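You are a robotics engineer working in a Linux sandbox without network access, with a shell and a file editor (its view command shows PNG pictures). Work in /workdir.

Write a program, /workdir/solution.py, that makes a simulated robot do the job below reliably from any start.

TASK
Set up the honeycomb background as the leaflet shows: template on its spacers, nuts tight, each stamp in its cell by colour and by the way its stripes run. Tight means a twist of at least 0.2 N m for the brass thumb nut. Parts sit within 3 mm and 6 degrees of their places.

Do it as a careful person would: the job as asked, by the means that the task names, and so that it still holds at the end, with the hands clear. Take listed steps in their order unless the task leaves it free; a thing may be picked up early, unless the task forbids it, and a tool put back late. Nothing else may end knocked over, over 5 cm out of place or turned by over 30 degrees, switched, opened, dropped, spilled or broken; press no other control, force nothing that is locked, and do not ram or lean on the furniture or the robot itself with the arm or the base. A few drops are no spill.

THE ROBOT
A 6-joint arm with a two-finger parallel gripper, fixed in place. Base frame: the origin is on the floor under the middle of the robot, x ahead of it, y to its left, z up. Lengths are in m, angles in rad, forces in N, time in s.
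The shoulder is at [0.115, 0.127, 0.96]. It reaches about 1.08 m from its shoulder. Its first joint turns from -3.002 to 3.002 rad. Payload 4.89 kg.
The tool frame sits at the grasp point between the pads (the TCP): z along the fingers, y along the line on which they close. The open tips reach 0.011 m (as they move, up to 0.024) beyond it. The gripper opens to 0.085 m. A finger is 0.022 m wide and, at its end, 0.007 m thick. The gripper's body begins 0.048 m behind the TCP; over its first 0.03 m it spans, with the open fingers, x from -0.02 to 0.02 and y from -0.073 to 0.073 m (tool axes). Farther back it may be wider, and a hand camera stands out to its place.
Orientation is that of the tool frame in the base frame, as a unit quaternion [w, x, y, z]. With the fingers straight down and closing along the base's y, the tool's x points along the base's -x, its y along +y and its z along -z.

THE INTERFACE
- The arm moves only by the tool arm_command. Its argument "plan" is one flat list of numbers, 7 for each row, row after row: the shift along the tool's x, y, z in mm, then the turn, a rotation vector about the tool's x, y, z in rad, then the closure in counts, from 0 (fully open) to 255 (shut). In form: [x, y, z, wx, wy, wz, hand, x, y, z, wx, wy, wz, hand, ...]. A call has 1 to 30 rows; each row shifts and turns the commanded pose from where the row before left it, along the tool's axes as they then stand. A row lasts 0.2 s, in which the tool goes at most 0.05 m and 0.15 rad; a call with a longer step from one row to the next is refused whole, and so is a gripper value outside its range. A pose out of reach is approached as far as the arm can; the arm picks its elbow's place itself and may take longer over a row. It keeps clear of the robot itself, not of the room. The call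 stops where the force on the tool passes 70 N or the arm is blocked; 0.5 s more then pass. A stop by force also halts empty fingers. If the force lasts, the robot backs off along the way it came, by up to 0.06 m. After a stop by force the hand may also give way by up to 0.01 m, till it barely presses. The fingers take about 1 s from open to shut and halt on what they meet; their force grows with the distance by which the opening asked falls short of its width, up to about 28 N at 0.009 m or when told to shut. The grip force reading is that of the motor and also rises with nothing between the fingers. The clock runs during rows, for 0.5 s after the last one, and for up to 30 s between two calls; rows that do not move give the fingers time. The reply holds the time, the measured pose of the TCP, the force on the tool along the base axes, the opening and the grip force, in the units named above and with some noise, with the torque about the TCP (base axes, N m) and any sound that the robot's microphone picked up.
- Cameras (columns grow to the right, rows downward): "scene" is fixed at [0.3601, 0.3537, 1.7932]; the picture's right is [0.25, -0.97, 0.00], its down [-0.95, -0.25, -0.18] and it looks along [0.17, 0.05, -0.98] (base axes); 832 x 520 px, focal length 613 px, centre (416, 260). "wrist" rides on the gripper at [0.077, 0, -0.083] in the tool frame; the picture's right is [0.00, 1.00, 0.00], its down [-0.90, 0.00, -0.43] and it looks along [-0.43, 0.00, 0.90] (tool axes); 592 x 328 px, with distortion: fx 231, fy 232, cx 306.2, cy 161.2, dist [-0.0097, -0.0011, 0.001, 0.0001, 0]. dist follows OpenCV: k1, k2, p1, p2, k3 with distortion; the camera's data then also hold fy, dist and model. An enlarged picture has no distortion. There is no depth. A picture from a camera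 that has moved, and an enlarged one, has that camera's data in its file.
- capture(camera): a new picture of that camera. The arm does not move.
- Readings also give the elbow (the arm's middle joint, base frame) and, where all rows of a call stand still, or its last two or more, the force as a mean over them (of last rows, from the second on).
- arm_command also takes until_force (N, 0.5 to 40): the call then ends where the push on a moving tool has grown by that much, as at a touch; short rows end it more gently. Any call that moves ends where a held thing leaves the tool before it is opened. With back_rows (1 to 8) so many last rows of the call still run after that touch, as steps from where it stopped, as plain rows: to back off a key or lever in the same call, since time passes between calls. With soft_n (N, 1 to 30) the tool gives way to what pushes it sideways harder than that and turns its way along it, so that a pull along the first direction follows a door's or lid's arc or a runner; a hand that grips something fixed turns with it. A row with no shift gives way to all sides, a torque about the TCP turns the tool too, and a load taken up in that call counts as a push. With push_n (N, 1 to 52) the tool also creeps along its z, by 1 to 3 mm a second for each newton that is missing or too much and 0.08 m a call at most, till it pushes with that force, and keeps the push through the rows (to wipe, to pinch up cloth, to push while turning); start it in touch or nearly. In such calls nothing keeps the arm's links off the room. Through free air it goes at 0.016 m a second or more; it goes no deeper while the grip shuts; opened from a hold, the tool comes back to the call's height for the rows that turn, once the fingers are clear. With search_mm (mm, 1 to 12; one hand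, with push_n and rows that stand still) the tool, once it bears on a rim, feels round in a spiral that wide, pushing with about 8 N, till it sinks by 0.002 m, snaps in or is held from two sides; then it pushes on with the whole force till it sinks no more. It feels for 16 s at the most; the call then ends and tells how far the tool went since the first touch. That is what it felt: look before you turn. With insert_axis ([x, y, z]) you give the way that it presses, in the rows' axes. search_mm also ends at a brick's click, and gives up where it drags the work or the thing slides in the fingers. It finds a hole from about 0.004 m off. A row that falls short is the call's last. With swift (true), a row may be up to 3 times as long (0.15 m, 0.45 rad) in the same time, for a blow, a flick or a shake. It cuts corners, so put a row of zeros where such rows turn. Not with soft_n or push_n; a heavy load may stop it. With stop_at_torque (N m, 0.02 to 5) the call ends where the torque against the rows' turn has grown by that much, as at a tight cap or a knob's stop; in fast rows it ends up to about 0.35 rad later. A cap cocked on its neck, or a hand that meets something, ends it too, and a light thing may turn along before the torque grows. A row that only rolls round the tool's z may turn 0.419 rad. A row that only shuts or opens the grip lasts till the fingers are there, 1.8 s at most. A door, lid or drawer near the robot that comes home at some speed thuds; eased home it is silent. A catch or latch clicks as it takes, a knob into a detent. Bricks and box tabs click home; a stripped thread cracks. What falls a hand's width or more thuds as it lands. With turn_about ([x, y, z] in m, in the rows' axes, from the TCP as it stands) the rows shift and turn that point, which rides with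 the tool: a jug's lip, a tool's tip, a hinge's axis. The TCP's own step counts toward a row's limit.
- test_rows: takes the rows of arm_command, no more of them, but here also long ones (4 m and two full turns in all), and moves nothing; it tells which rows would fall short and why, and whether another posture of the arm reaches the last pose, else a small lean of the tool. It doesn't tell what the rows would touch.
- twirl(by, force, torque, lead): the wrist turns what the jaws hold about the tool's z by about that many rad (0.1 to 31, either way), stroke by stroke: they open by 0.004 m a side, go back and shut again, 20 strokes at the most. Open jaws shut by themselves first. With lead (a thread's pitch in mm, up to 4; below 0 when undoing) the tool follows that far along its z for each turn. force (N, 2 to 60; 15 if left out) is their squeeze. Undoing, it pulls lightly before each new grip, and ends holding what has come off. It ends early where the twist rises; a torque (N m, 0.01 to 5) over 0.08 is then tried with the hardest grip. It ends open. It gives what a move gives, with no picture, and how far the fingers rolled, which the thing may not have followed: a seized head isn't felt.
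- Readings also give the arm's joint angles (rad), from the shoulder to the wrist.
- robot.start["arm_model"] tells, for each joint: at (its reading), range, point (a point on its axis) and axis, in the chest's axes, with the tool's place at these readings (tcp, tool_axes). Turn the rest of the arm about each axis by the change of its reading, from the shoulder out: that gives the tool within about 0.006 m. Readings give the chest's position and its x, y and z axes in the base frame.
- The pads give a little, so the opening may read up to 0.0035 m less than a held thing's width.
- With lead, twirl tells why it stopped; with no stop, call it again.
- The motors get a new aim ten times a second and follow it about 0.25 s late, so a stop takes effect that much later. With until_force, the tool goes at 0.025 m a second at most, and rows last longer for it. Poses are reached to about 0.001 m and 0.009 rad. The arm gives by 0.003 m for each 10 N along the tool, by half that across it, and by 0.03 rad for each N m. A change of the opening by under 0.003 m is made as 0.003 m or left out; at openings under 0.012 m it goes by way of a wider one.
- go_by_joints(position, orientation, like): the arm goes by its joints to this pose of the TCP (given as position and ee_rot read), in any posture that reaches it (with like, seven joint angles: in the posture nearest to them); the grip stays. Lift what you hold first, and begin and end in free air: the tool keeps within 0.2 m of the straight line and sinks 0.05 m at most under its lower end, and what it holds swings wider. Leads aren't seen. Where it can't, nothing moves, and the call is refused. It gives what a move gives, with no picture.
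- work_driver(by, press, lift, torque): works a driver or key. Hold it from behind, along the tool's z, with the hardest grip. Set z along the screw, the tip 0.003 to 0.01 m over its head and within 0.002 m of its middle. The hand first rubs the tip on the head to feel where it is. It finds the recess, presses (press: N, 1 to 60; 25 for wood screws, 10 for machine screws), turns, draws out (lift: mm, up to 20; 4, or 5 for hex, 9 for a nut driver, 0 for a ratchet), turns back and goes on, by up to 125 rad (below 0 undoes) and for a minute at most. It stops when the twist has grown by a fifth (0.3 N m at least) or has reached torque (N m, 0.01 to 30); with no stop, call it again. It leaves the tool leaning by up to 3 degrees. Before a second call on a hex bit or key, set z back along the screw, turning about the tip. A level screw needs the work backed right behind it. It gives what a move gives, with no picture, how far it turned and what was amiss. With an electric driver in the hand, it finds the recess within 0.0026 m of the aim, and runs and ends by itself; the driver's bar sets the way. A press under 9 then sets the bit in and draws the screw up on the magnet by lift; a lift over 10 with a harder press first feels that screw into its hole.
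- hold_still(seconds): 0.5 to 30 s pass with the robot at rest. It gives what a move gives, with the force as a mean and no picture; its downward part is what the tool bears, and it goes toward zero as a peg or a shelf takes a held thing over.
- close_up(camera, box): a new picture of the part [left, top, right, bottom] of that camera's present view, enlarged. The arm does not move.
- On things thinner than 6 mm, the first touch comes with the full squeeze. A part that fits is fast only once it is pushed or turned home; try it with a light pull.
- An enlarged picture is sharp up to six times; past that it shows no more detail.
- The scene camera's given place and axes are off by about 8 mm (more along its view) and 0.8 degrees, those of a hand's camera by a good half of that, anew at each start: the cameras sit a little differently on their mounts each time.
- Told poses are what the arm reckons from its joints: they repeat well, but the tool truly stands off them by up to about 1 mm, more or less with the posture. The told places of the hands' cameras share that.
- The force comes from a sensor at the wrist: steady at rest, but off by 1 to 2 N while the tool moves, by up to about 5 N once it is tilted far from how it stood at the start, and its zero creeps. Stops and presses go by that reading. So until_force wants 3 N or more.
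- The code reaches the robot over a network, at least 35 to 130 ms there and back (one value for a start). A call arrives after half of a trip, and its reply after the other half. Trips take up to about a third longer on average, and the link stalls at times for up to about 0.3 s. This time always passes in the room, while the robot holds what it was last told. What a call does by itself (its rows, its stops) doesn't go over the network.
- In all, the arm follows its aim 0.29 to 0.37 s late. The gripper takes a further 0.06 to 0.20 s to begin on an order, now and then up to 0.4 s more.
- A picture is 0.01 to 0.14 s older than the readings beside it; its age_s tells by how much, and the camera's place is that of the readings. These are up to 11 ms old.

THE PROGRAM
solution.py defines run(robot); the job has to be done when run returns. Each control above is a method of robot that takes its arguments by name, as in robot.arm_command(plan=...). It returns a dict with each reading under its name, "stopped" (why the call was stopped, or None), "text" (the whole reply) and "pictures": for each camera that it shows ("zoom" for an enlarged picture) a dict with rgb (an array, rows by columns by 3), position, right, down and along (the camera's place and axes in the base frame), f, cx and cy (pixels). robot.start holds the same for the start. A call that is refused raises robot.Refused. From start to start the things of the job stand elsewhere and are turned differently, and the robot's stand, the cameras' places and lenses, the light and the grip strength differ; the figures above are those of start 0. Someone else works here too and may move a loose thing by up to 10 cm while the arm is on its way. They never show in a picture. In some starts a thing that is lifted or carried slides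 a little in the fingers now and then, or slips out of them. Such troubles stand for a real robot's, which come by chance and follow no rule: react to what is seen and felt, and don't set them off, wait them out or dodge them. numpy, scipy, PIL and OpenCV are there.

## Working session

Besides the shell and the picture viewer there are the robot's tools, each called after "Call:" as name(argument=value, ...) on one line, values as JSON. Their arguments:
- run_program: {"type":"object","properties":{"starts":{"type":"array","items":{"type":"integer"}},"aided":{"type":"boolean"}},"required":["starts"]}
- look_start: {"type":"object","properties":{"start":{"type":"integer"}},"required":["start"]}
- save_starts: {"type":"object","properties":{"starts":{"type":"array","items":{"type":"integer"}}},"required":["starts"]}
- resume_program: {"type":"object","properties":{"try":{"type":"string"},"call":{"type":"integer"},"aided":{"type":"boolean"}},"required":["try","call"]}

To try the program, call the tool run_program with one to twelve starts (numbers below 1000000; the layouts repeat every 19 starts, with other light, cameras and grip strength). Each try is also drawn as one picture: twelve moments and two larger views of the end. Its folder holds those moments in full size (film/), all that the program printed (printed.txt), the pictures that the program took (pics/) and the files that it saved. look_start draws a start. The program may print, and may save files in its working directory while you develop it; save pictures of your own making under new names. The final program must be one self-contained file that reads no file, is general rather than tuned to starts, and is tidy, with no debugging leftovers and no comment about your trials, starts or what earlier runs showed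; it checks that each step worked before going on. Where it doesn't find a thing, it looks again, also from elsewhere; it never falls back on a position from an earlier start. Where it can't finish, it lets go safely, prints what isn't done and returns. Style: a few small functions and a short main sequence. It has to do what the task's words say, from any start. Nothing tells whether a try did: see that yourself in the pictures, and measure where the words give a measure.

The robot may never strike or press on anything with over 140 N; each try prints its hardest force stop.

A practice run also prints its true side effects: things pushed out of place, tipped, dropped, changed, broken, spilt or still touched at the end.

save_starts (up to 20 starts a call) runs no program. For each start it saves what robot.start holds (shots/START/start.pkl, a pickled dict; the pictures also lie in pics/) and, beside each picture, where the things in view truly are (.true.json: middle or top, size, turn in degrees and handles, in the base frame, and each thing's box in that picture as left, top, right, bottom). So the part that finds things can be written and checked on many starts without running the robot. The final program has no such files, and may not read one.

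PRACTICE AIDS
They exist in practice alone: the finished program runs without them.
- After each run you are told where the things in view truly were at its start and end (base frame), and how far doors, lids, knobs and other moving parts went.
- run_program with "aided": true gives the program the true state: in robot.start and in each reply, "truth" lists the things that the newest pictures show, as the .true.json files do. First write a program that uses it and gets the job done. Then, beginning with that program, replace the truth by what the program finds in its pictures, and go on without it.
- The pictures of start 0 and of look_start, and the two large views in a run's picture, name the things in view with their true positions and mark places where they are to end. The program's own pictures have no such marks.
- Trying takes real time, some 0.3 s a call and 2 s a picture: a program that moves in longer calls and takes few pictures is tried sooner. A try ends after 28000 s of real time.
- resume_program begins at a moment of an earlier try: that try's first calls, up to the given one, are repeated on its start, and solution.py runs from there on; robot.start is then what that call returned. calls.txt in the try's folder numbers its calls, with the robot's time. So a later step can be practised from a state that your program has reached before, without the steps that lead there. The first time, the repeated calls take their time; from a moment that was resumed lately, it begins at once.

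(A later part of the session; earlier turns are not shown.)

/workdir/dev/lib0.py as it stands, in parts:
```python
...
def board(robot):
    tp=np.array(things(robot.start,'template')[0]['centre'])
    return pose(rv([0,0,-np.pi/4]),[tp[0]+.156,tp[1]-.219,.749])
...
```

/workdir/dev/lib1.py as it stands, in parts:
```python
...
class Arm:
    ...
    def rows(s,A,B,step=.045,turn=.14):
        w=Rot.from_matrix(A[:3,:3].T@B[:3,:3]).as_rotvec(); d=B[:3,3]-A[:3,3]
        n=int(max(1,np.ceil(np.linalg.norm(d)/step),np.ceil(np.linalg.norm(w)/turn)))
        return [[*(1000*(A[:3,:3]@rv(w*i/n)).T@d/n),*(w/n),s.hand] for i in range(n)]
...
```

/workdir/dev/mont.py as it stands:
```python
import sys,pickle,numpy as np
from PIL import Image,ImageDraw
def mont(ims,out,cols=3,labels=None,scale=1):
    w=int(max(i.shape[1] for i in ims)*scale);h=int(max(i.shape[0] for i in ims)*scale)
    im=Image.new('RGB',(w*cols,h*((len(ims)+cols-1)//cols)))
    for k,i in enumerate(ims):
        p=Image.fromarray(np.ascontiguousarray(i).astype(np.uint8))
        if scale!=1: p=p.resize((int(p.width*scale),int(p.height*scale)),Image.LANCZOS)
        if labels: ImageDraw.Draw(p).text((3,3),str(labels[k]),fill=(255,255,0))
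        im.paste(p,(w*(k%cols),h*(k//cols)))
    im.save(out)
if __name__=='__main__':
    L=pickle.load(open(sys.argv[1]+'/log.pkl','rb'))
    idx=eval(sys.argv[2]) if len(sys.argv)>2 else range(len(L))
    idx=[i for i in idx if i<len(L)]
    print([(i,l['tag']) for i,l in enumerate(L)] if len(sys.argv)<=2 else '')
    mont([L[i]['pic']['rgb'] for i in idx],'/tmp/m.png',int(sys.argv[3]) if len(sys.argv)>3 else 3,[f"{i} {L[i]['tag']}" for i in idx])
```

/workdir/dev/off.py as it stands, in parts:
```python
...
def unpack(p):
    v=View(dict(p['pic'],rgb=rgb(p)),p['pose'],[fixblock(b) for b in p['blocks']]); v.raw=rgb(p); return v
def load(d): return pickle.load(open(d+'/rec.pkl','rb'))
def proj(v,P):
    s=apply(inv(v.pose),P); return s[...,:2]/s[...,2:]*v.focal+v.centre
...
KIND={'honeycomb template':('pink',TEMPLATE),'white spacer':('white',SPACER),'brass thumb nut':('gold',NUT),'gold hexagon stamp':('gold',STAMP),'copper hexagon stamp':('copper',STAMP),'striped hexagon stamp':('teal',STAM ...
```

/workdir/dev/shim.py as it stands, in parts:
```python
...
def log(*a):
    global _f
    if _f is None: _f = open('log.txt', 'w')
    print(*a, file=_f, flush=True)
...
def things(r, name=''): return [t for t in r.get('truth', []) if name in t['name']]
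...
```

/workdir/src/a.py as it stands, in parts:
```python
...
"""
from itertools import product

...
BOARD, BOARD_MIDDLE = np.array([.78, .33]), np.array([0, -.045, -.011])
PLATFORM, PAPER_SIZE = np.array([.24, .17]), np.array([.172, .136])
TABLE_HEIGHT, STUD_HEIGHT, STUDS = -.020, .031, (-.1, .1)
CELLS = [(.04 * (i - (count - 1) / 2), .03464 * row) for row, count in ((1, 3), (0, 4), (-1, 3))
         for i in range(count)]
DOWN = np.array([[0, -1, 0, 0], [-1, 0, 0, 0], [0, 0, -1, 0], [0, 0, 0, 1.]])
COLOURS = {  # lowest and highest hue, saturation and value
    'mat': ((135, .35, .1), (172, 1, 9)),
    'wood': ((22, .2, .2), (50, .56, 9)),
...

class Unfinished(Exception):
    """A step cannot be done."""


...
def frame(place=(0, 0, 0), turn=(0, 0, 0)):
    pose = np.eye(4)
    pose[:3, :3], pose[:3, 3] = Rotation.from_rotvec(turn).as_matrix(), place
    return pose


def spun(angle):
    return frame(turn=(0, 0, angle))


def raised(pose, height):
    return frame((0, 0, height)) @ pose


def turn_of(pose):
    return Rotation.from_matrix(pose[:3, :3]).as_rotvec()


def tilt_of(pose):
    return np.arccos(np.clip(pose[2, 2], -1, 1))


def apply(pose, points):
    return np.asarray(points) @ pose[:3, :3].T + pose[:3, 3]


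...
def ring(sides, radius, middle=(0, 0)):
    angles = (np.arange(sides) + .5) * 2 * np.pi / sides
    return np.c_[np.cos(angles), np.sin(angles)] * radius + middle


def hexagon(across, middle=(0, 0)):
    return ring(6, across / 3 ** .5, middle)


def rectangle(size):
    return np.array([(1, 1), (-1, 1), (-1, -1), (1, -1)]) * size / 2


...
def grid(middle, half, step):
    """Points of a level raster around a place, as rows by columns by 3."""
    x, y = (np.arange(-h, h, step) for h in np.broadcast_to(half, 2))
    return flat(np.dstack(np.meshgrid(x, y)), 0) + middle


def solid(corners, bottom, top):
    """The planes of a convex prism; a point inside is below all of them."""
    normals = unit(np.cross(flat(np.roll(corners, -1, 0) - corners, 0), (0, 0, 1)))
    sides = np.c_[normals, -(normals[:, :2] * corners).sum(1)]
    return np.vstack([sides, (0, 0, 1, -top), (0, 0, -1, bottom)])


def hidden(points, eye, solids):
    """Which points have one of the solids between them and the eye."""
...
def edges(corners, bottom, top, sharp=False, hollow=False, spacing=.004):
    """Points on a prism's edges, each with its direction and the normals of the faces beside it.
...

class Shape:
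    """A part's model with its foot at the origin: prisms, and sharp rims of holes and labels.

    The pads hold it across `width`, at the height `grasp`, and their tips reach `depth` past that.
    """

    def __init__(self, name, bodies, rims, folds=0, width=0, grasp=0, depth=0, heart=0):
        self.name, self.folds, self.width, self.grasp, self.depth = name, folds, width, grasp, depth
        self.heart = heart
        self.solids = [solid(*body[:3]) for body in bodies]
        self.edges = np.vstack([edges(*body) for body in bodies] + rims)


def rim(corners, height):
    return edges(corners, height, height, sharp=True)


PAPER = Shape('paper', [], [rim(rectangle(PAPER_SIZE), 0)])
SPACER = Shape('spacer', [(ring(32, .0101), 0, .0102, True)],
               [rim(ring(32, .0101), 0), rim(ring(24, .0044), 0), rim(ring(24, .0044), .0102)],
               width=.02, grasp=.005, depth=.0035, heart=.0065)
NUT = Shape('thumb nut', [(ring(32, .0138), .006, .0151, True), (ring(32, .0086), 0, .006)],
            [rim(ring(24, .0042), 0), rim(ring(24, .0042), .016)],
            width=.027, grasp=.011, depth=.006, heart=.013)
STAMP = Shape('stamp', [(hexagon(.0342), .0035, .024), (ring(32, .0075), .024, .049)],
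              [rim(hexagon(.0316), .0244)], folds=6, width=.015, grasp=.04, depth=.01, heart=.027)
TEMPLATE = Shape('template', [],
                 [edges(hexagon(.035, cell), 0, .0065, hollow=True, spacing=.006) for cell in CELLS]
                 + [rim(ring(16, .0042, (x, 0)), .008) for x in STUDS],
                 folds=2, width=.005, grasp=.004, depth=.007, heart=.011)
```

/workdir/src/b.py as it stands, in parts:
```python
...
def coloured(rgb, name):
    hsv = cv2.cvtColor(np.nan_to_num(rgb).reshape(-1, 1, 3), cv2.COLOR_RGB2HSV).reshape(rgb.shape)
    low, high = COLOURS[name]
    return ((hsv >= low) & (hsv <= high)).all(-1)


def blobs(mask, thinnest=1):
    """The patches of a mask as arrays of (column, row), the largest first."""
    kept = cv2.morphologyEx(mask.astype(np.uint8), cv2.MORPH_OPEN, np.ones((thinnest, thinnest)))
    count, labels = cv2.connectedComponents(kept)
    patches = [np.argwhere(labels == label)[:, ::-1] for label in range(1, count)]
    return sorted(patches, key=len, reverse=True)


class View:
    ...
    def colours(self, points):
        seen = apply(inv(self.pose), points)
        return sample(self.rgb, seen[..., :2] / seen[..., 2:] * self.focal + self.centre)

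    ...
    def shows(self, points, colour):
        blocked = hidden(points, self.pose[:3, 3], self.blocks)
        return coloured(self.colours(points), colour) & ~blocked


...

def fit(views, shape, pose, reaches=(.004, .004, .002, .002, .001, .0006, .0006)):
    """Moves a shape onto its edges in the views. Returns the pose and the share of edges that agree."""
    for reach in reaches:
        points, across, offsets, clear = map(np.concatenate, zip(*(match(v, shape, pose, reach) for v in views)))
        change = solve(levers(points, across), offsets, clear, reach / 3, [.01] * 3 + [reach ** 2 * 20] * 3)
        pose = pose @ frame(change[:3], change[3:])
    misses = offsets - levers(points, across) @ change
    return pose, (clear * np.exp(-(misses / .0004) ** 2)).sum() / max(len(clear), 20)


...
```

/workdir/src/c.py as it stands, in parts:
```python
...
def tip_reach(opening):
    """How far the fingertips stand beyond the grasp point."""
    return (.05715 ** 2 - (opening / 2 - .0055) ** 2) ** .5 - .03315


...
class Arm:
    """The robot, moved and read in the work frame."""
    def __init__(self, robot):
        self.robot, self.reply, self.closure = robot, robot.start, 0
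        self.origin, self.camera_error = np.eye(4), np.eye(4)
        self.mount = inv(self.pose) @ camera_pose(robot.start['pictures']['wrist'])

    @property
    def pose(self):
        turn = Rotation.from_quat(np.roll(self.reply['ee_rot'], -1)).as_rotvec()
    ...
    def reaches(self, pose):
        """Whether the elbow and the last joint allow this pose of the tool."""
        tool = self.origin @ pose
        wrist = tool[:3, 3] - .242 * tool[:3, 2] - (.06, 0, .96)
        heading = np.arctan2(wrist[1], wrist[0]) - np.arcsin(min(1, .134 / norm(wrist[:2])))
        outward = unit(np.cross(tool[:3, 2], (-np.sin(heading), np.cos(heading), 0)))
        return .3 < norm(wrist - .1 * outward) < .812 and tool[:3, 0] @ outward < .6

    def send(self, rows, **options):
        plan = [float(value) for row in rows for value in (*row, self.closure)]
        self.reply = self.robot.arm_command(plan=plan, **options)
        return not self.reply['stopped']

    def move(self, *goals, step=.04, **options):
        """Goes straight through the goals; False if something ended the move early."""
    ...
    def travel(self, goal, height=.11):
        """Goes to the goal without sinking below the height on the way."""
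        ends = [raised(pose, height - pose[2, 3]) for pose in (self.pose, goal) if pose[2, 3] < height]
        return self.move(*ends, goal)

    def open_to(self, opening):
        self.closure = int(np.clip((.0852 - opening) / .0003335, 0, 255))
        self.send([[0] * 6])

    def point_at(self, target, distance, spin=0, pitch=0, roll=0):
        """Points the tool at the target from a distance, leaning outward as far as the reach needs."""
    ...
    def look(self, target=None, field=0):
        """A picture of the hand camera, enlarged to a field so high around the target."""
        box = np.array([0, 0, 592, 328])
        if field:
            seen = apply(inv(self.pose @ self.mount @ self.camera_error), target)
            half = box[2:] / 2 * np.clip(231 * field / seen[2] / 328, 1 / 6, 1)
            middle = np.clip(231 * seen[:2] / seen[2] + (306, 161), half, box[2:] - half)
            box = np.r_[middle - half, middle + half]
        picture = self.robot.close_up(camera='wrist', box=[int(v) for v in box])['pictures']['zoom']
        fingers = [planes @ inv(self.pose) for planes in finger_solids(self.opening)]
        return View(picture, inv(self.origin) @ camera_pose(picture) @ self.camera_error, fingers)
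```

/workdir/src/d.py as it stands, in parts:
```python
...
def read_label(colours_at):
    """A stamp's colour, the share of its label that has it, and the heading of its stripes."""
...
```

View /tmp/m.png

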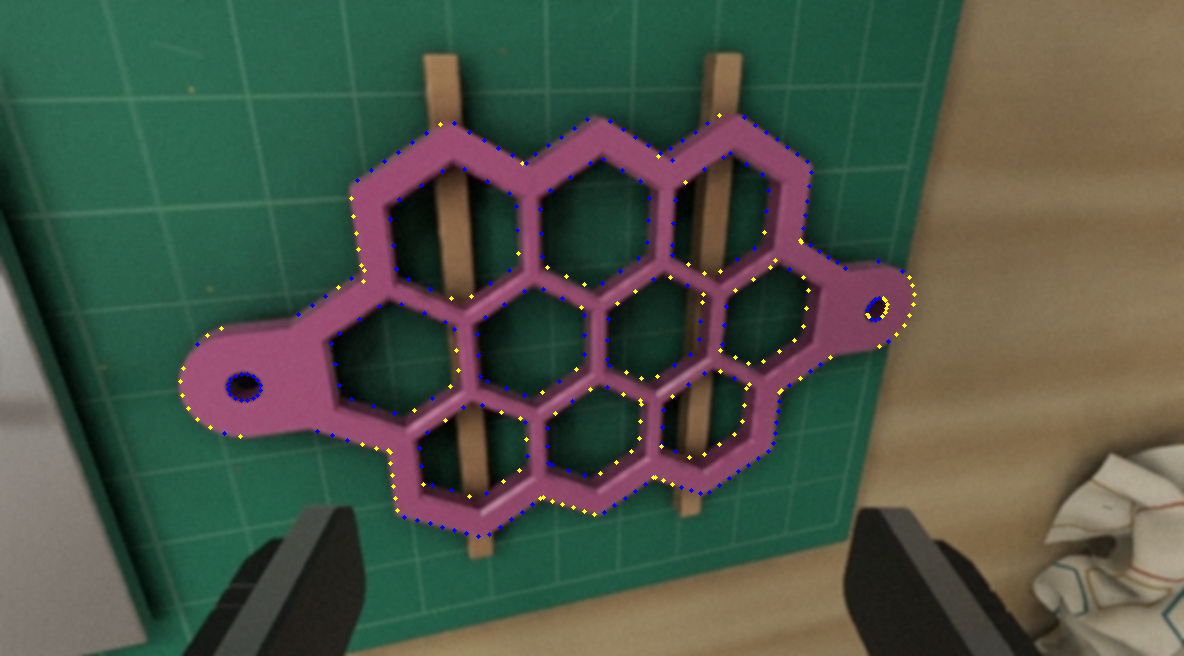

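```bash
cd /workdir; python - <<'E'
a=open('src/a.py').read()
i=a.index('class Shape:')
a=a[:i]+'''def rim(corners, height):
    return edges(corners, height, height, sharp=True)


def template_edges():
    """The template's outline, the walls of its cells and the rims of its holes."""
    outer = np.vstack([edges(hexagon(.0522, cell), 0, .008, spacing=.006) for cell in CELLS])
    outer = outer[(norm(outer[:, :1, :2] - CELLS, axis=2).min(1) > .026) & (abs(outer[:, 0, 1]) > .015)]
    ears = np.vstack([edges(ring(24, .015, (x, 0)), 0, .008) for x in STUDS])
    found = np.vstack([outer, ears[abs(ears[:, 0, 0]) > .1]]
                      + [edges(hexagon(.0346, cell), 0, .0065, hollow=True, spacing=.01) for cell in CELLS]
                      + [rim(ring(12, .0041, (x, 0)), .008) for x in STUDS])
    return found[found[:, 1, 2] == 0]


@dataclass(eq=False)
class Shape:
    """A part's model, with its foot at the origin."""
    name: str
    bodies: list  # prisms: corners, bottom, top, and whether the top rim is sharp
    rims: list  # further edges, as of holes and labels
    size: float = 0  # its largest extent
    area: float = 0  # of its coloured patch from above, in square millimetres
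    heart: float = 0  # the height at which that patch seems to lie
    width: float = 0  # between the pads
    grasp: float = 0  # the height at which the pads hold it
    depth: float = 0  # how far their tips reach past that
    entry: float = STUD_HEIGHT  # the height of its foot where it meets its stud or cell
    folds: int = 36  # in how many ways it may be turned in its seat

    def __post_init__(self):
        self.solids = [solid(*body[:3]) for body in self.bodies]
        self.edges = np.vstack([edges(*body) for body in self.bodies] + self.rims)


PAPER = Shape('paper', [], [rim(rectangle(PAPER_SIZE), 0)])
SPACER = Shape('spacer', [(ring(32, .0101), 0, .0102, True)],
               [rim(ring(32, .0101), 0), rim(ring(24, .0044), 0), rim(ring(24, .0044), .0102)],
               size=.022, area=280, heart=.006, width=.02, grasp=.005, depth=.0035)
NUT = Shape('thumb nut', [(ring(32, .0138), .006, .0151, True), (ring(32, .0086), 0, .006)],
            [rim(ring(24, .0042), 0), rim(ring(24, .0042), .016)],
            size=.03, area=480, heart=.012, width=.027, grasp=.011, depth=.006)
STAMP = Shape('stamp', [(hexagon(.0342), .0035, .024), (ring(32, .0075), .024, .049)],
              [rim(hexagon(.0316), .0244)],
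              size=.05, area=950, heart=.028, width=.015, grasp=.04, depth=.01, entry=.018, folds=6)
TEMPLATE = Shape('template', [], [template_edges()],
                 size=.23, area=11000, heart=.009, width=.0055, grasp=.004, depth=.007, folds=2)
'''
a=a.replace("from itertools import product","from dataclasses import dataclass\nfrom itertools import product")
a=a.replace('''class Unfinished(Exception):
    """A step cannot be done."""
''','''class Missed(Exception):
    """An attempt went wrong, and the step has to begin again."""


class Unfinished(Exception):
    """A step cannot be done."""
''')
a=a.replace('''def raised(pose, height):
    return frame((0, 0, height)) @ pose
''','''def pitched(angle):
    return frame(turn=(0, angle, 0))


def raised(pose, height):
    return frame((0, 0, height)) @ pose


def at_height(pose, height):
    return raised(pose, height - pose[2, 3])
''')
open('src/a.py','w').write(a)

b=open('src/b.py').read()
b=b.replace('''        blocked = hidden(points, self.pose[:3, 3], self.blocks)
        return coloured(self.colours(points), colour) & ~blocked
''','''        mask = coloured(self.colours(points), colour)
        mask[mask] = ~hidden(points[mask], self.pose[:3, 3], self.blocks)
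        return mask
''')
open('src/b.py','w').write(b)

c=open('src/c.py').read()
c=c.replace('''        self.origin, self.camera_error = np.eye(4), np.eye(4)
''','''        self.origin, self.camera_error = np.eye(4), np.eye(4)
        self.levels = [(BOARD, BOARD_MIDDLE), (PLATFORM, (0, 0, 0))]  # the flat things on the table
        self.blocks = [solid(ring(12, .0045, (x, 0)), 0, STUD_HEIGHT) for x in STUDS]  # what stands on them
        self.near = np.zeros(3)  # where to begin the next search
''')
c=c.replace('''                     for i in range(count)]
            start = goal
        rows.append([0] * 6)
''','''                     for i in range(count)] + [[0] * 6]
            start = goal
''')
c=c.replace("raised(pose, height - pose[2, 3])","at_height(pose, height)")
c=c.replace('''    def send(self''','''    def ground(self, points):
        """The points dropped onto the table or onto the flat things on it."""
        heights = [np.where((abs(points[..., :2] - middle[:2]) < size / 2 + .001).all(-1), middle[2], TABLE_HEIGHT)
                   for size, middle in self.levels]
        return np.concatenate([points[..., :2], np.max(heights, axis=0)[..., None]], axis=-1)

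    def send(self''')
c=c.replace("@ self.camera_error, fingers)","@ self.camera_error, fingers + self.blocks)")
open('src/c.py','w').write(c)
E
cat > src/e.py <<'E'
# ---------------------------------------------------------------- finding parts

def patches_of(view, points, colour):
    """The patches of a raster that have the colour and stand out from the ground around them."""
    rgb = np.nan_to_num(view.colours(points)) + .004
    ground = cv2.medianBlur(np.uint8(rgb.clip(0, 1) * 255), 61) / 255 + .004
    mask = view.shows(points, colour)
    if colour in ('white', 'teal'):
        mask &= rgb[..., 2] > 1.2 * ground[..., 2]
    if colour in ('gold', 'copper'):
        mask &= rgb[..., 2] / rgb[..., 0] < .72 * ground[..., 2] / ground[..., 0]
    mask = cv2.morphologyEx(np.uint8(mask), cv2.MORPH_CLOSE, np.ones((3, 3)))
    return [points[patch[:, 1], patch[:, 0]] for patch in blobs(mask, 3)]


def triangulate(views, points):
    """Where the rays from two views through their points come nearest to each other."""
    eyes = np.array([view.pose[:3, 3] for view in views])
    rays = points - eyes
    lengths = np.linalg.lstsq(rays.T * (1, -1), eyes[1] - eyes[0])[0]
    return (eyes + rays * lengths[:, None]).mean(0)


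def best_pose(views, shape, start, tumbled):
    """Fits a shape from many guesses near a start, and in any tilt if it may have tumbled.

    Returns the best pose and its share.
    """
    heart, found = frame((0, 0, shape.heart)), []
    leaders, sway = [start], np.array([0, 0, .015] if tumbled else [.003] * 3) / shape.size
    for count in (12, 60, 60, 60, 60):
        for i in range(count):
            guess = leaders[i % len(leaders)] @ heart @ frame(turn=CHANCE.normal(0, sway))
            if tumbled and i % 2 and count > 12:
                guess = frame((start @ heart)[:3, 3], Rotation.random(random_state=CHANCE).as_rotvec())
            found.append(fit(views, shape, guess @ frame(CHANCE.normal(0, .003, 3)) @ inv(heart)))
        found.sort(key=lambda fitted: -fitted[1])
        if found[0][1] > .6 and found[0][1] - found[2][1] < .03:
            break
        leaders, sway = [pose for pose, _ in found[:3]], np.full(3, .008 / shape.size)
    return found[0]


def stereo(arm, shape, spot):
    """Close views of a spot from its left and from its right."""
    views = []
    for roll in (.3, -.3):
        arm.point_at(spot, .11, roll=roll)
        views.append(arm.look(spot, .08 + shape.size / 2))
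    return views


def label_of(views, stamp):
    """The colour and the heading of the stripes of a stamp with this pose."""
    def colours_at(points):
        points = apply(stamp, points + (0, 0, .0244))
        return np.vstack([view.colours(points) for view in views])
    return read_label(colours_at)[::2]


def inspect(views, shape, colour, spot):
    """The pose of the part that two close views show near a spot, or None if there is none."""
    points = grid(spot, .04 + shape.size / 2, .001)
    for _ in range(2):
        patches = [min((patch for patch in patches_of(view, points, colour) if len(patch) > shape.area / 5),
                       key=lambda patch: norm(patch.mean(0) - spot), default=None) for view in views]
        if any(patch is None for patch in patches):
            return None
        spot = triangulate(views, np.array([patch.mean(0) for patch in patches]))
        points = grid(spot, .04 + shape.size / 2, .001)
    along = np.linalg.eigh(np.cov(patches[0].T))[1][:, -1]
    start = frame(spot - (0, 0, shape.heart), (0, 0, np.arctan2(along[1], along[0])))
    pose, share = best_pose(views, shape, start, tumbled=True)
    shown, heading = label_of(views, pose) if shape is STAMP else (colour, 0)
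    return pose @ spun(heading) if share > .5 and shown == colour else None


def survey(arm, x, spin=0):
    arm.open_to(.085)
    arm.point_at((x, -.125, 0), .23, spin, pitch=.1)
    return arm.look()


def find(arm, shape, colour):
    """Looks over the table from one station after another. Returns a part's pose and the views of it."""
    stations = sorted((0, -.14, .14, -.28, .28, -.4, .4), key=lambda x: abs(x - arm.near[0]))
    for (spin, limit), x in product(((0, 1), (.5, 2), (-.5, 3)), stations):
        view = survey(arm, x, spin)
        points = arm.ground(grid((x, -.05, 0), (.26, .2), .001)) + (0, 0, shape.heart)
        spots = [(abs(np.log(len(patch) / shape.area)) + 2 * norm(patch.mean(0) - arm.near), *patch.mean(0))
                 for patch in patches_of(view, points, colour)]
        for doubt, *spot in sorted(spots)[:3]:
            if doubt < limit:
                views = stereo(arm, shape, spot)
                pose = inspect(views, shape, colour, spot)
                if pose is not None:
                    arm.near = pose[:3, 3]
                    return pose, views + [view]
    raise Unfinished(f'no {colour} {shape.name} is to be found')


E
cat > src/f.py <<'E'
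# ---------------------------------------------------------------- handling parts

def hand_points(shape):
    """Points of the fingertips, open and shut on the shape, and of the hand's body and camera."""
    half, tip = shape.width / 2, tip_reach(shape.width)
    return np.array([*product(np.linspace(-.011, .011, 7), np.outer((1, -1), half + np.array([.002, .008, .015])).flat,
                              [tip]),
                     *product((-.025, .025), (-.075, .075), [-.045]), *product([.1], (-.04, .04), [-.06])])


def clearance(arm, points):
    """How high the lowest of the points is above the ground, and above the leaflet behind the board."""
    return (points[:, 2] - arm.ground(points)[:, 2] - 4 * np.maximum(points[:, 1] - .14, 0)).min()


def is_bare(arm, views, points):
    """Under which of the points some view shows the bare mat or table."""
    below = arm.ground(points)
    mat, wood = (np.any([view.shows(below, colour) for view in views], axis=0) for colour in ('mat', 'wood'))
    return np.where(below[..., 2] > TABLE_HEIGHT, mat, wood)


def leaning(angle):
    """The strain of leaning the hand so far; its camera hangs low at angles below zero."""
    return max(angle, -1.6 * angle) ** 2


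def strain(arm, tool, shape, views):
    """How awkward a pose of the hand is: leaning, turned, or low over other things."""
    lean = leaning(np.arctan2(tool[2, 0], -tool[2, 2]))
    if lean > 1.15 or abs(tool[2, 1]) > .6 or not (arm.reaches(tool) and arm.reaches(at_height(tool, .11))):
        return np.inf
    points = apply(tool, hand_points(shape))
    crowded = (points[:, 2] < .045) & ~is_bare(arm, views, points) if views else 0
    return lean + 3 * tool[2, 1] ** 2 + .1 * abs(np.arctan2(-tool[1, 1], -tool[0, 1])) + 4 * np.mean(crowded)


def plan_grasp(arm, shape, pose, views, whim):
    """The best pose of the tool on a part, and the part's pose in the tool; a whim varies the choice."""
    ways = [pose, pose @ frame((0, 0, .0102), (np.pi, 0, 0))] if shape is SPACER else [pose]
    plans = []
    for way in ways:
        level = way @ spun(np.arctan2(-way[2, 0], way[2, 1]) if shape is not TEMPLATE and tilt_of(way) > .1 else 0)
        for spin, lean in product(np.linspace(0, 2 * np.pi, 2 if shape is TEMPLATE else 24, endpoint=False),
                                  np.radians(np.arange(-180, 180, 5))):
            tool = (level @ frame((0, 0, shape.grasp), (0, 0, spin)) @ DOWN @ pitched(lean)
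                    @ frame((0, 0, shape.depth - tip_reach(shape.width))))
            lift = max(0, .0015 - clearance(arm, apply(tool, hand_points(shape)))) if tool[2, 2] < -.4 else 1
            if lift * -tool[2, 2] < shape.depth and lift < .01:
                tool = raised(tool, lift)
                cost = strain(arm, tool, shape, views) + leaning(lean) + 1.5 * abs(lean) + 100 * lift
                plans.append((cost + (abs(lean) > .36) + whim * CHANCE.random(), tool, inv(tool) @ way))
    cost, tool, held = min(plans, key=lambda plan: plan[0], default=(np.inf, None, None))
    if cost == np.inf:
        raise Missed
    return tool, held


def holds(arm, shape):
    return arm.closure == 255 and abs(arm.opening - shape.width) < .003


def pick(arm, shape, tool, held):
    """Grips a part, after a last look that it still lies where it was seen."""
    pose = tool @ held
    arm.travel(tool @ frame((0, 0, -.045)))
    again, share = fit([arm.look(pose[:3, 3], .04 + shape.size * .7)], shape, pose)
    if share < .4 or norm((inv(pose) @ again)[:3, 3]) > .004:
        raise Missed
    arm.open_to(shape.width + .016)
    arm.move(tool, step=.005, until_force=6)
    if norm((inv(tool) @ arm.pose)[:3, 3]) > .003:
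        raise Missed
    arm.open_to(0)
    if not holds(arm, shape):
        raise Missed


def carry(arm, shape, held, goal):
    """Brings the held part to a pose, just clear of all that stands on the way."""
    height = (.058 if shape is STAMP else .045) + norm(held[:3, 3])
    arm.move(at_height(arm.pose, max(height, arm.pose[2, 3])), step=.015)
    if holds(arm, shape):
        arm.travel(goal @ inv(held), height)
    if not holds(arm, shape):
        arm.near = arm.ground(arm.pose[:3, 3])
        raise Missed


def let_go(arm):
    """Opens the fingers a little and draws them back."""
    if arm.closure == 255:
        arm.open_to(arm.opening + .01)
    arm.move(arm.pose @ frame((0, 0, -.03)), step=.01)


def set_down(arm, shape, held, views):
    """Stands the held part on a bare piece of the mat, as upright as the hand can turn it."""
    points = grid(BOARD_MIDDLE, BOARD / 2, .002)
    bare = cv2.medianBlur(np.uint8(is_bare(arm, views, points)), 5)
    room = cv2.distanceTransform(np.pad(bare, 1), cv2.DIST_L2, 3)[1:-1, 1:-1] * .002
    worth = np.minimum(room, .03 + shape.size / 2) - .05 * norm(points - arm.pose[:3, 3], axis=2)
    arm.near = points.reshape(-1, 3)[worth.argmax()]
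    poses = [frame(arm.near + (0, 0, .08)) @ spun(spin) @ DOWN @ pitched(lean) @ frame(turn=turn_of(held))
             for spin, lean in product(np.arange(-2, 2.1, .25), np.radians(np.arange(-35, 61, 5)))]
    poses = [raised(pose, .003 - clearance(arm, apply(pose, np.vstack(
        [shape.edges[:, 0], apply(inv(held), hand_points(shape))])))) for pose in poses]
    pose = min(poses, key=lambda pose: 5 * tilt_of(pose) + strain(arm, pose @ inv(held), shape, views))
    carry(arm, shape, held, raised(pose, .02))
    arm.move(raised(pose, -.004) @ inv(held), step=.004, until_force=4)
    let_go(arm)


def measure_grip(arm, shape, held):
    """The part's pose in the tool as the hand camera sees it; it may have slid there."""
    pose = arm.pose @ held
    view = arm.look(apply(pose, (0, 0, shape.heart)), .03 + shape.size * .7)
    pose, share = best_pose([view], shape, pose, tumbled=False)
    if share < .4:
        raise Missed
    return inv(arm.pose) @ pose


def lower(arm, shape, held, seat):
    """Lowers the part from just above its seat, feeling for the way in. True once it is well in."""
    def height():
        return (arm.pose @ held)[2, 3]

    arm.move(seat @ inv(held), step=.004, until_force=5)
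    if height() > shape.entry - .003 and holds(arm, shape):
        arm.send([[0] * 6] * 2, push_n=6, search_mm=3, insert_axis=(-arm.pose[2, :3]).tolist())
    for _ in range(3):
        if shape is not NUT and seat[2, 3] + .002 < height() < shape.entry - .002:
            arm.move(raised(arm.pose, seat[2, 3] - height()), step=.004, until_force=7)
    return height() < shape.entry - .003


def insert(arm, shape, held, seat, folds):
    """Takes the held part to its seat and lets go of it there."""
    seat = min((seat @ spun(2 * np.pi * i / folds) for i in range(folds)),
               key=lambda pose: strain(arm, pose @ inv(held), shape, []))
    carry(arm, shape, held, at_height(seat, shape.entry + .012))
    for _ in range(3):
        held = measure_grip(arm, shape, held)
        arm.move(at_height(seat, shape.entry + .006) @ inv(held), step=.005, until_force=6)
        if lower(arm, shape, held, seat) or not holds(arm, shape):
            return let_go(arm)
        arm.move(raised(arm.pose, .012), step=.005)
    raise Missed


def seated(arm, shape, colour, seat):
    """The part's pose if close views show it in its seat, else None."""
    views = stereo(arm, shape, apply(seat, (0, 0, shape.heart)))
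    pose, share = fit(views, shape, seat)
    off = inv(seat) @ pose
    if shape is STAMP:
        shown, heading = label_of(views, pose)
        if shown != colour or colour == 'teal' and heading:
            return None
    return pose if share > .45 and norm(off[:3, 3]) < .0025 and tilt_of(off) < .07 else None


def tighten(arm, seat):
    """Turns the nut down its stud until the twist is well over what is asked."""
    tool = frame(seat[:3, 3] + (0, 0, .008 + NUT.grasp - NUT.depth + tip_reach(NUT.width))) @ DOWN
    arm.open_to(NUT.width + .01)
    arm.move(raised(tool, .02))
    arm.move(tool, step=.005, until_force=6)
    for _ in range(5):
        arm.reply = arm.robot.twirl(by=20, torque=.35, lead=1.25)
        if 'torque' in str(arm.reply['stopped']):
            break
    arm.closure = int((.0852 - arm.opening) / .0003335)
    let_go(arm)


def install(arm, shape, colour, seat):
    """Fetches a part and seats it, beginning again after any mishap. Returns its pose in the seat."""
    home = arm.near
    for attempt in range(8):
        pose, views = find(arm, shape, colour)
        home = pose[:3, 3] if attempt == 0 else home
        try:
            tool, held = plan_grasp(arm, shape, pose, views, .15 * attempt)
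            pick(arm, shape, tool, held)
            if tilt_of(DOWN @ held) > .36:
                raise Missed
            insert(arm, shape, held, seat, 2 if colour == 'teal' else shape.folds)
            if shape is NUT:
                tighten(arm, seat)
            arm.near, pose = seat[:3, 3], seated(arm, shape, colour, seat)
            if pose is not None:
                arm.near = home
                arm.blocks += [planes @ inv(pose) - (0, 0, 0, .001) for planes in shape.solids]
                return pose
        except Missed:
            try:
                set_down(arm, shape, held, views) if holds(arm, shape) else let_go(arm)
            except Missed:
                let_go(arm)
    raise Unfinished(f'the {colour} {shape.name} does not go into its place')


E
sed -i "s/^COLOURS = {/CHANCE = np.random.default_rng(0)\nCOLOURS = {/" src/a.py
sed -i "s/reaches=(.004, .004, .002, .002, .001, .0006, .0006)/reaches=(.004, .003, .002, .0015, .001, .0006, .0006)/" src/b.py
export OMP_NUM_THREADS=1; cat > dev/t_insp.py <<'E'
exec(open('/workdir/dev/off.py').read())
import time
_bp=best_pose
def best_pose(*a,**k):
    global LAST; LAST=_bp(*a,**k); return LAST
runs=sorted(glob.glob('runs/014_*'))+['runs/013_start117']
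for d in runs:
    R=load(d); tr=[r for r in R if r['tag']=='truth'][0]
    for r in R:
        if r['tag']!='part' or sys.argv[1] not in r['thing']['name']: continue
        t=r['thing']; c,S=KIND[t['name']]; V=[unpack(p) for p in r['views']]; p=apply(inv(tr['origin']),t['centre'])
        if len(sys.argv)>2: S=eval(sys.argv[2]); c=sys.argv[3]
        t0=time.time(); LAST=(np.eye(4),0); T=inspect(V,S,c,r['q']); ok=T is not None; T,s=LAST
        h={SPACER:.005,NUT:.008,STAMP:.025,TEMPLATE:.004}[S]; e=(apply(T,(0,0,h))-p)*1000
        print(d[-3:],t['name'][:6],f"{t['tilt']:3.0f} {ok} {np.degrees(tilt_of(T)):5.1f} {s:.2f} {norm(e):.1f} {time.time()-t0:.1f}s",end=' ;; ')
    print()
E
(python dev/t_insp.py templ; python dev/t_insp.py nut; echo; python dev/t_insp.py nut STAMP gold) > /tmp/o1 & (python dev/t_insp.py strip;  python dev/t_insp.py "gold h" NUT gold; python dev/t_insp.py strip SPACER white)  > /tmp/o2; wait; cat /tmp/o1 /tmp/o2
```

```text
114 honeyc   0 True   0.5 0.74 0.5 0.6s ;; 
118 honeyc   0 True   0.6 0.63 1.1 0.6s ;; 
124 honeyc   0 True   0.3 0.78 1.1 0.6s ;; 
125 honeyc   0 True   0.2 0.82 1.2 0.7s ;; 
126 honeyc   0 True   0.3 0.72 0.5 0.7s ;; 
127 honeyc   0 True   0.3 0.81 0.9 0.7s ;; 
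131 honeyc   0 True   0.3 0.71 0.5 0.6s ;; 
117 honeyc   0 True   0.5 0.70 2.0 0.7s ;; 
114 brass    0 True   0.4 0.84 0.6 0.2s ;; 114 brass   90 False  66.6 0.43 6.1 5.0s ;; 
118 brass   47 True  46.1 0.81 1.4 0.2s ;; 118 brass    0 True   1.1 0.78 1.1 0.2s ;; 
124 brass   14 True  12.8 0.84 0.9 0.2s ;; 124 brass    0 True   0.9 0.79 1.2 0.2s ;; 
125 brass   12 True  11.9 0.80 0.8 0.2s ;; 125 brass    0 True   0.2 0.80 1.4 0.2s ;; 
126 brass    0 True   0.2 0.85 1.0 0.2s ;; 126 brass   53 True  52.8 0.81 1.5 1.3s ;; 
127 brass    0 True   0.2 0.84 0.2 0.2s ;; 127 brass   90 True  88.9 0.74 0.6 2.3s ;; 
131 brass   48 True  47.4 0.86 1.8 0.2s ;; 131 brass    0 True   0.4 0.83 1.4 0.2s ;; 
117 brass   90 False 117.5 0.41 7.9 4.7s ;; 117 brass    0 True   0.2 0.81 0.9 0.2s ;; 

114 brass    0 False 156.3 0.38 10.1 5.0s ;; 114 brass   90 False 164.2 0.41 20.5 5.3s ;; 
118 brass   47 False  34.8 0.36 4.4 5.6s ;; 118 brass    0 False 148.9 0.43 27.5 5.3s ;; 
124 brass   14 False 148.2 0.45 17.4 5.0s ;; 124 brass    0 False 147.6 0.53 10.7 4.7s ;; 
125 brass   12 False  35.7 0.38 6.2 5.8s ;; 125 brass    0 True 147.4 0.52 20.0 5.1s ;; 
126 brass    0 False 144.4 0.47 16.8 4.7s ;; 126 brass   53 False 148.2 0.41 22.4 5.2s ;; 
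127 brass    0 False 163.5 0.44 28.3 5.3s ;; 127 brass   90 False 148.4 0.38 10.6 5.4s ;; 
131 brass   48 False 150.3 0.44 26.2 5.4s ;; 131 brass    0 False  42.4 0.32 10.7 5.8s ;; 
117 brass   90 False 128.5 0.36 17.2 5.5s ;; 117 brass    0 False 153.0 0.40 21.5 5.2s ;; 
114 stripe   0 True   0.2 0.87 0.8 0.3s ;; 114 stripe   0 True   0.2 0.77 0.9 0.3s ;; 
118 stripe   0 True   0.2 0.79 0.8 0.3s ;; 118 stripe   0 True   0.1 0.79 0.7 0.3s ;; 
124 stripe   0 True   0.4 0.88 1.1 0.3s ;; 124 stripe   0 True   0.3 0.82 0.9 0.3s ;; 
125 stripe   0 True   0.4 0.87 1.1 0.3s ;; 125 stripe   0 True   0.3 0.85 0.9 0.3s ;; 
126 stripe   0 True   0.3 0.87 0.4 0.3s ;; 126 stripe   0 True   0.2 0.84 0.5 0.4s ;; 
127 stripe   0 True   0.1 0.83 1.6 1.7s ;; 127 stripe   0 True   0.2 0.83 1.0 0.4s ;; 
131 stripe   0 True   0.2 0.80 1.3 1.7s ;; 131 stripe   0 True   0.2 0.82 1.3 0.3s ;; 
117 stripe   0 True   0.2 0.83 0.7 0.3s ;; 117 stripe   0 True   0.2 0.82 1.2 0.3s ;; 
114 gold h   0 False  91.8 0.30 10.7 5.3s ;; 
118 gold h   0 False  74.5 0.33 23.5 5.0s ;; 118 gold h   0 False  80.5 0.31 10.6 5.0s ;; 118 gold h   0 False  80.2 0.26 9.5 4.7s ;; 
124 gold h   0 False  90.1 0.31 11.2 4.7s ;; 124 gold h   0 False  19.9 0.29 14.8 4.6s ;; 
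125 gold h  19 False  73.0 0.34 6.7 5.0s ;; 
126 gold h   0 False  39.8 0.31 11.2 4.8s ;; 126 gold h   0 False  32.4 0.30 4.3 4.4s ;; 
127 gold h   0 False  84.3 0.32 13.0 4.7s ;; 127 gold h   0 False  68.6 0.32 9.1 4.9s ;; 
131 gold h  22 False 109.3 0.30 22.3 4.9s ;; 
117 gold h   0 False  92.1 0.34 11.6 4.7s ;; 117 gold h   0 False  77.8 0.31 10.6 5.1s ;; 
114 stripe   0 False   0.0 0.00 276.5 0.0s ;; 114 stripe   0 False   0.0 0.00 344.7 0.0s ;; 
118 stripe   0 False   0.0 0.00 277.5 0.0s ;; 118 stripe   0 False   0.0 0.00 345.8 0.0s ;; 
124 stripe   0 False   0.0 0.00 279.9 0.0s ;; 124 stripe   0 False   0.0 0.00 345.1 0.0s ;; 
125 stripe   0 False   0.0 0.00 300.3 0.0s ;; 125 stripe   0 False   0.0 0.00 345.3 0.0s ;; 
126 stripe   0 False   0.0 0.00 295.9 0.0s ;; 126 stripe   0 False   0.0 0.00 339.5 0.0s ;; 
127 stripe   0 False   0.0 0.00 276.3 0.0s ;; 127 stripe   0 False   0.0 0.00 344.6 0.0s ;; 
131 stripe   0 False   0.0 0.00 278.1 0.0s ;; 131 stripe   0 False   0.0 0.00 346.1 0.0s ;; 
117 stripe   0 False   0.0 0.00 276.6 0.0s ;; 117 stripe   0 False   0.0 0.00 344.7 0.0s ;; 
```

```bash
cd /workdir; export OMP_NUM_THREADS=1; cat > dev/t_nut2.py <<'E'
exec(open('/workdir/dev/off.py').read())
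runs=sorted(glob.glob('runs/014_*'))+['runs/013_start117']
ims=[];lab=[];C=[]
for d in runs:
    R=load(d); tr=[r for r in R if r['tag']=='truth'][0]
    for r in R:
        if r['tag']!='part' or 'nut' not in r['thing']['name'] or r['thing']['tilt']<80: continue
        t=r['thing']; S=NUT; V=[unpack(p) for p in r['views']]; p=apply(inv(tr['origin']),t['centre'])
        T,s=max((fit(V,S,frame(p)@spun(a)@frame(turn=(np.radians(t['tilt']),0,0))@frame((0,0,-.008)),(.002,.002,.001,.001,.001,.0006,.0006)) for a in np.arange(-.8,.8,.1)),key=lambda f:f[1])
        spot=r['q']
        for _ in range(2):
            points=grid(spot,.055,.001)
            patches=[min((x for x in patches_of(v,points,'gold') if len(x)>96),key=lambda x:norm(x.mean(0)-spot)) for v in V]
            spot=triangulate(V,np.array([x.mean(0) for x in patches])); print(d,[len(x) for x in patches],apply(inv(T),spot)*1000,spot*1000)
        for v,x in zip(V,patches):
            im=v.raw.copy()
            for u in proj(v,x): im[int(u[1]+.5),int(u[0]+.5)]=(0,0,255)
            c=proj(v,p).astype(int); ims.append(cv2.resize(im[c[1]-70:c[1]+70,c[0]-70:c[0]+70],None,fx=2,fy=2))
        rng=np.random.default_rng(0); H=frame((0,0,.009))
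        for sg,rt in ((.001,.1),(.002,.1),(.003,.1),(.001,.25),(.001,.4),(.002,.25)):
            print(sg,rt,[np.mean([fit(V,S,T@H@frame(rng.normal(0,sg,3),rng.normal(0,rt,3))@inv(H),re)[1]>s-.05 for _ in range(30)]).round(2) for re in ((.004,.003,.002,.0015,.001,.0006,.0006),(.006,.006,.004,.003,.002,.001,.0006),(.002,.002,.002,.0015,.001,.0006,.0006),(.004,.004,.003,.003,.002,.002,.002,.0015,.001,.0006,.0006))])
mont(ims,'/tmp/m.png',6)
E
python dev/t_nut2.py | sed 's/np.float64//g'
```

```text
runs/014_start114 [727, 742] [-0.01 -1.98  6.2 ] [ -76.8  -223.89   -9.08]
runs/014_start114 [680, 643] [-0.41  0.99  8.45] [ -77.2  -226.03   -6.04]
0.001 0.1 [(1.0), (1.0), (0.93), (1.0)]
0.002 0.1 [(0.83), (0.9), (0.6), (0.87)]
0.003 0.1 [(0.53), (0.6), (0.23), (0.7)]
0.001 0.25 [(0.5), (0.77), (0.57), (0.73)]
0.001 0.4 [(0.37), (0.33), (0.23), (0.37)]
0.002 0.25 [(0.5), (0.6), (0.5), (0.47)]
runs/014_start127 [670, 657] [-0.18  1.37  8.47] [-169.93 -226.1    -5.75]
runs/014_start127 [676, 657] [-1.03  1.13  7.74] [-170.83 -225.44   -5.99]
0.001 0.1 [(1.0), (1.0), (0.93), (1.0)]
0.002 0.1 [(0.9), (0.9), (0.63), (0.83)]
0.003 0.1 [(0.53), (0.63), (0.2), (0.7)]
0.001 0.25 [(0.47), (0.77), (0.53), (0.77)]
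0.001 0.4 [(0.37), (0.37), (0.23), (0.37)]
0.002 0.25 [(0.47), (0.53), (0.37), (0.43)]
runs/013_start117 [595, 606] [0.04 0.44 8.71] [-204.1  -225.21   -6.31]
runs/013_start117 [585, 601] [-0.05  0.65  8.87] [-204.18 -225.37   -6.09]
0.001 0.1 [(1.0), (1.0), (0.97), (1.0)]
0.002 0.1 [(0.87), (0.9), (0.63), (0.83)]
0.003 0.1 [(0.5), (0.67), (0.2), (0.7)]
0.001 0.25 [(0.47), (0.77), (0.57), (0.73)]
0.001 0.4 [(0.4), (0.37), (0.23), (0.4)]
0.002 0.25 [(0.57), (0.63), (0.47), (0.53)]
```

View /tmp/m.png

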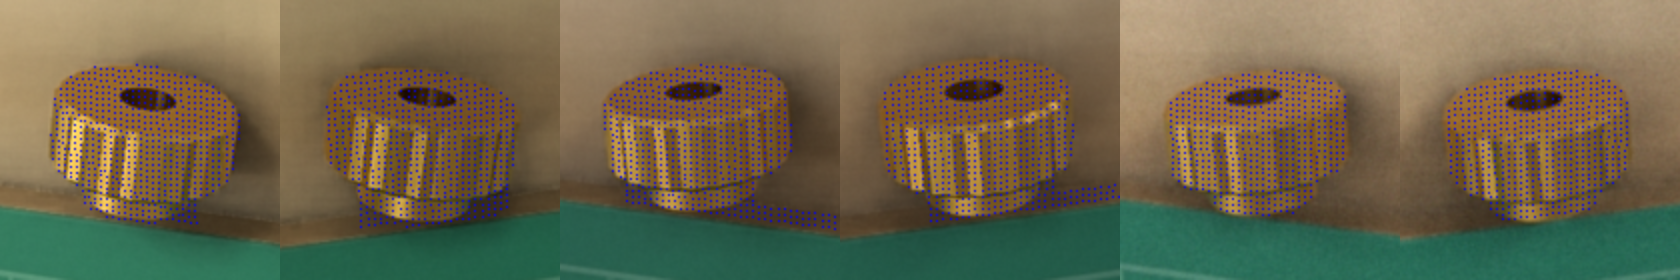

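```bash
cd /workdir; export OMP_NUM_THREADS=1; python - <<'E'
e=open('src/e.py').read()
i=e.index('def best_pose'); j=e.index('def stereo')
e=e[:i]+'''def best_pose(views, shape, start, tumbled):
    """Fits a shape from many guesses near a start, and in any tilt if it may have tumbled.

    Returns the best pose and its share.
    """
    heart, found = frame((0, 0, shape.heart)), []
    leaders, sway = [start], np.array([0, 0, .015] if tumbled else [.003] * 3) / shape.size
    for batch in range(16 if tumbled else 3):
        for i in range(30):
            guess = leaders[i % len(leaders)] @ heart @ frame(turn=CHANCE.normal(0, sway))
            if tumbled and batch % 3:
                guess = frame((start @ heart)[:3, 3], Rotation.random(random_state=CHANCE).as_rotvec())
            shift = frame(CHANCE.normal(0, .004 * CHANCE.random(), 3))
            found.append(fit(views, shape, guess @ shift @ inv(heart), (.006, .004, .003, .002, .001, .0006, .0006)))
        found.sort(key=lambda fitted: -fitted[1])
        if found[2][1] > max(.56, found[0][1] - .03):
            break
        leaders, sway = [pose for pose, _ in found[:3]], np.full(3, .008 / shape.size)
    return found[0]


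'''+e[j:]
e=e.replace('def inspect(views,','def inspect(arm, views,').replace('inspect(views, shape, colour, spot)','inspect(arm, views, shape, colour, spot)')
e=e.replace("    return pose @ spun(heading) if share > .5 and shown == colour else None","    sunk = clearance(arm, apply(pose, shape.edges[:, 0])) < -.004\n    return pose @ spun(heading) if share > .5 and shown == colour and not sunk else None")
open('src/e.py','w').write(e)
a=open('src/a.py').read().replace('area=480, heart=.012','area=480, heart=.0105'); open('src/a.py','w').write(a)
o=open('dev/off.py').read()
if 'FAKE' not in o: open('dev/off.py','a').write('''
FAKE=Arm.__new__(Arm); FAKE.levels=[(BOARD, BOARD_MIDDLE), (PLATFORM, (0, 0, 0))]
''')
t=open('dev/t_insp.py').read().replace("inspect(V,","inspect(FAKE,V,").replace("runs=sorted","CHANCE=np.random.default_rng()\nruns=sorted"); open('dev/t_insp.py','w').write(t)
E
(for i in 1 2 3 4; do python dev/t_insp.py nut | grep -o "[0-9]* brass *90[^;]*"; done; python dev/t_insp.py templ;  python dev/t_insp.py nut STAMP gold) > /tmp/o1 & (python dev/t_insp.py nut; python dev/t_insp.py spacer; python dev/t_insp.py stamp )  > /tmp/o2; wait; cat /tmp/o1; sed 's/[0-9]\{3\} \(copper\|stripe\|gold h\|white\|brass\)//g' /tmp/o2
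```

```text
114 brass   90 True  88.5 0.77 1.0 1.5s 
127 brass   90 True  88.9 0.74 0.6 2.0s 
117 brass   90 True  89.2 0.63 0.9 2.2s 
114 brass   90 True  88.6 0.77 1.0 2.3s 
127 brass   90 True  88.9 0.74 0.6 4.2s 
117 brass   90 True  89.2 0.63 0.9 2.4s 
114 brass   90 True  88.6 0.76 1.0 2.9s 
127 brass   90 True  88.9 0.74 0.6 5.6s 
117 brass   90 True  89.2 0.63 0.9 2.2s 
114 brass   90 True  88.6 0.77 1.0 5.6s 
127 brass   90 True  88.9 0.74 0.6 2.1s 
117 brass   90 True  89.2 0.63 0.9 1.4s 
114 honeyc   0 True   0.5 0.74 0.5 1.2s ;; 
118 honeyc   0 True   0.6 0.63 1.1 1.2s ;; 
124 honeyc   0 True   0.3 0.78 1.1 1.2s ;; 
125 honeyc   0 True   0.2 0.82 1.2 1.2s ;; 
126 honeyc   0 True   0.3 0.72 0.5 1.3s ;; 
127 honeyc   0 True   0.3 0.81 0.9 1.2s ;; 
131 honeyc   0 True   0.3 0.71 0.5 1.2s ;; 
117 honeyc   0 True   0.5 0.70 2.0 1.2s ;; 
114 brass    0 False 147.9 0.49 28.7 7.9s ;; 114 brass   90 False 149.5 0.50 18.9 8.2s ;; 
118 brass   47 False 148.7 0.45 24.7 7.8s ;; 118 brass    0 False 148.0 0.48 27.4 7.8s ;; 
124 brass   14 False 149.1 0.51 21.8 8.2s ;; 124 brass    0 False 147.3 0.51 11.3 7.9s ;; 
125 brass   12 False 148.9 0.51 24.2 8.1s ;; 125 brass    0 False 147.2 0.52 20.3 8.0s ;; 
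126 brass    0 False 146.6 0.49 13.4 8.4s ;; 126 brass   53 False 147.9 0.45 24.3 7.9s ;; 
127 brass    0 False 150.3 0.48 30.0 7.9s ;; 127 brass   90 False 116.4 0.46 19.3 9.6s ;; 
131 brass   48 False 146.9 0.42 3.5 8.4s ;; 131 brass    0 False 146.1 0.47 13.8 8.9s ;; 
117 brass   90 False 152.7 0.47 30.6 8.6s ;; 117 brass    0 False 157.3 0.44 23.0 9.2s ;; 
    0 True   0.5 0.85 0.6 0.5s ;;    90 True  88.6 0.77 1.0 1.6s ;; 
   47 True  46.0 0.80 1.4 1.0s ;;     0 True   1.1 0.78 1.1 0.5s ;; 
   14 False  12.9 0.84 0.9 0.5s ;;     0 True   1.0 0.80 1.2 0.5s ;; 
   12 True  11.8 0.80 0.8 0.4s ;;     0 True   0.1 0.81 1.4 0.4s ;; 
    0 True   0.2 0.85 1.0 0.4s ;;    53 True  52.8 0.81 1.5 0.4s ;; 
    0 True   0.2 0.85 0.2 0.5s ;;    90 True  88.9 0.74 0.6 3.8s ;; 
   48 True  47.3 0.86 1.8 0.5s ;;     0 True   0.3 0.84 1.4 0.5s ;; 
   90 True  89.2 0.63 0.9 2.2s ;;     0 True   0.2 0.81 0.9 0.5s ;; 
    0 True   0.3 0.96 0.4 0.6s ;;     0 True   0.2 0.95 0.4 0.5s ;; 
    0 True   0.7 0.81 0.8 0.6s ;;     0 True   0.3 0.92 1.2 0.6s ;; 
   90 True  90.8 0.79 1.0 1.7s ;;     0 True   0.4 0.93 0.8 0.6s ;; 
    0 True   0.3 0.96 0.8 0.6s ;;     0 True   0.5 0.95 1.4 0.6s ;; 
    0 True   0.4 0.94 0.8 0.6s ;;     0 True   0.4 0.92 0.5 0.6s ;; 
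   90 True  90.8 0.89 0.7 5.0s ;;     0 False   0.9 0.88 0.8 0.6s ;; 
    0 True   0.6 0.90 1.2 0.6s ;;    31 True  31.6 0.80 0.8 0.6s ;; 
   90 True  90.6 0.85 1.5 2.2s ;;     0 True   0.3 0.88 1.3 0.5s ;; 
   0 True   0.3 0.82 0.8 0.7s ;;    0 True   0.4 0.81 0.6 0.7s ;;    0 True   0.2 0.87 0.8 0.7s ;;    0 True   0.1 0.75 1.0 0.7s ;;    0 True   0.1 0.77 0.9 0.7s ;;    0 True   0.3 0.84 0.8 0.7s ;; 
   0 True   0.1 0.70 0.5 0.7s ;;    0 True   0.1 0.68 1.3 0.7s ;;    0 True   0.2 0.79 0.8 0.7s ;;    0 True   0.1 0.72 0.4 0.7s ;;    0 True   0.1 0.79 0.7 0.7s ;;    0 True   0.9 0.58 0.7 0.7s ;; 
   0 True   0.3 0.77 1.1 0.7s ;;   22 True  21.6 0.73 1.0 0.7s ;;    0 True   0.4 0.89 1.1 0.7s ;;    0 True   0.3 0.79 0.8 0.7s ;;    0 True   0.4 0.83 0.9 0.7s ;;    0 True   0.4 0.68 1.1 0.7s ;; 
   0 True   0.3 0.83 1.7 0.7s ;;    0 True   0.4 0.80 1.0 0.7s ;;    0 True   0.4 0.88 1.1 0.7s ;;    0 True   0.4 0.85 0.9 0.7s ;;    0 True   0.2 0.83 1.7 0.7s ;;   19 True  18.6 0.71 1.8 0.7s ;; 
   0 True   0.2 0.78 0.8 0.7s ;;   20 True  20.2 0.69 0.8 0.7s ;;    0 True   0.3 0.87 0.4 0.7s ;;    0 True   0.2 0.84 0.5 0.6s ;;    0 True   1.2 0.61 0.7 0.7s ;; 
   0 True   0.3 0.75 0.3 0.7s ;;    0 True   0.6 0.69 0.9 0.6s ;;    0 True   0.1 0.82 1.6 0.7s ;;    0 True   0.2 0.82 1.0 0.7s ;;    0 True   0.2 0.76 0.7 0.8s ;; 
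   0 True   0.7 0.73 1.2 0.8s ;;    0 True   0.2 0.81 1.3 0.8s ;;    0 True   0.2 0.82 1.3 0.8s ;;   22 True  21.4 0.62 1.7 0.8s ;; 
   0 True   0.4 0.77 1.5 0.7s ;;    0 True   0.4 0.80 1.6 0.7s ;;    0 True   0.2 0.83 0.7 0.7s ;;    0 True   0.2 0.83 1.2 0.7s ;;    0 True   0.3 0.80 1.3 0.7s ;;    0 True   0.8 0.62 1.4 0.7s ;; 
```

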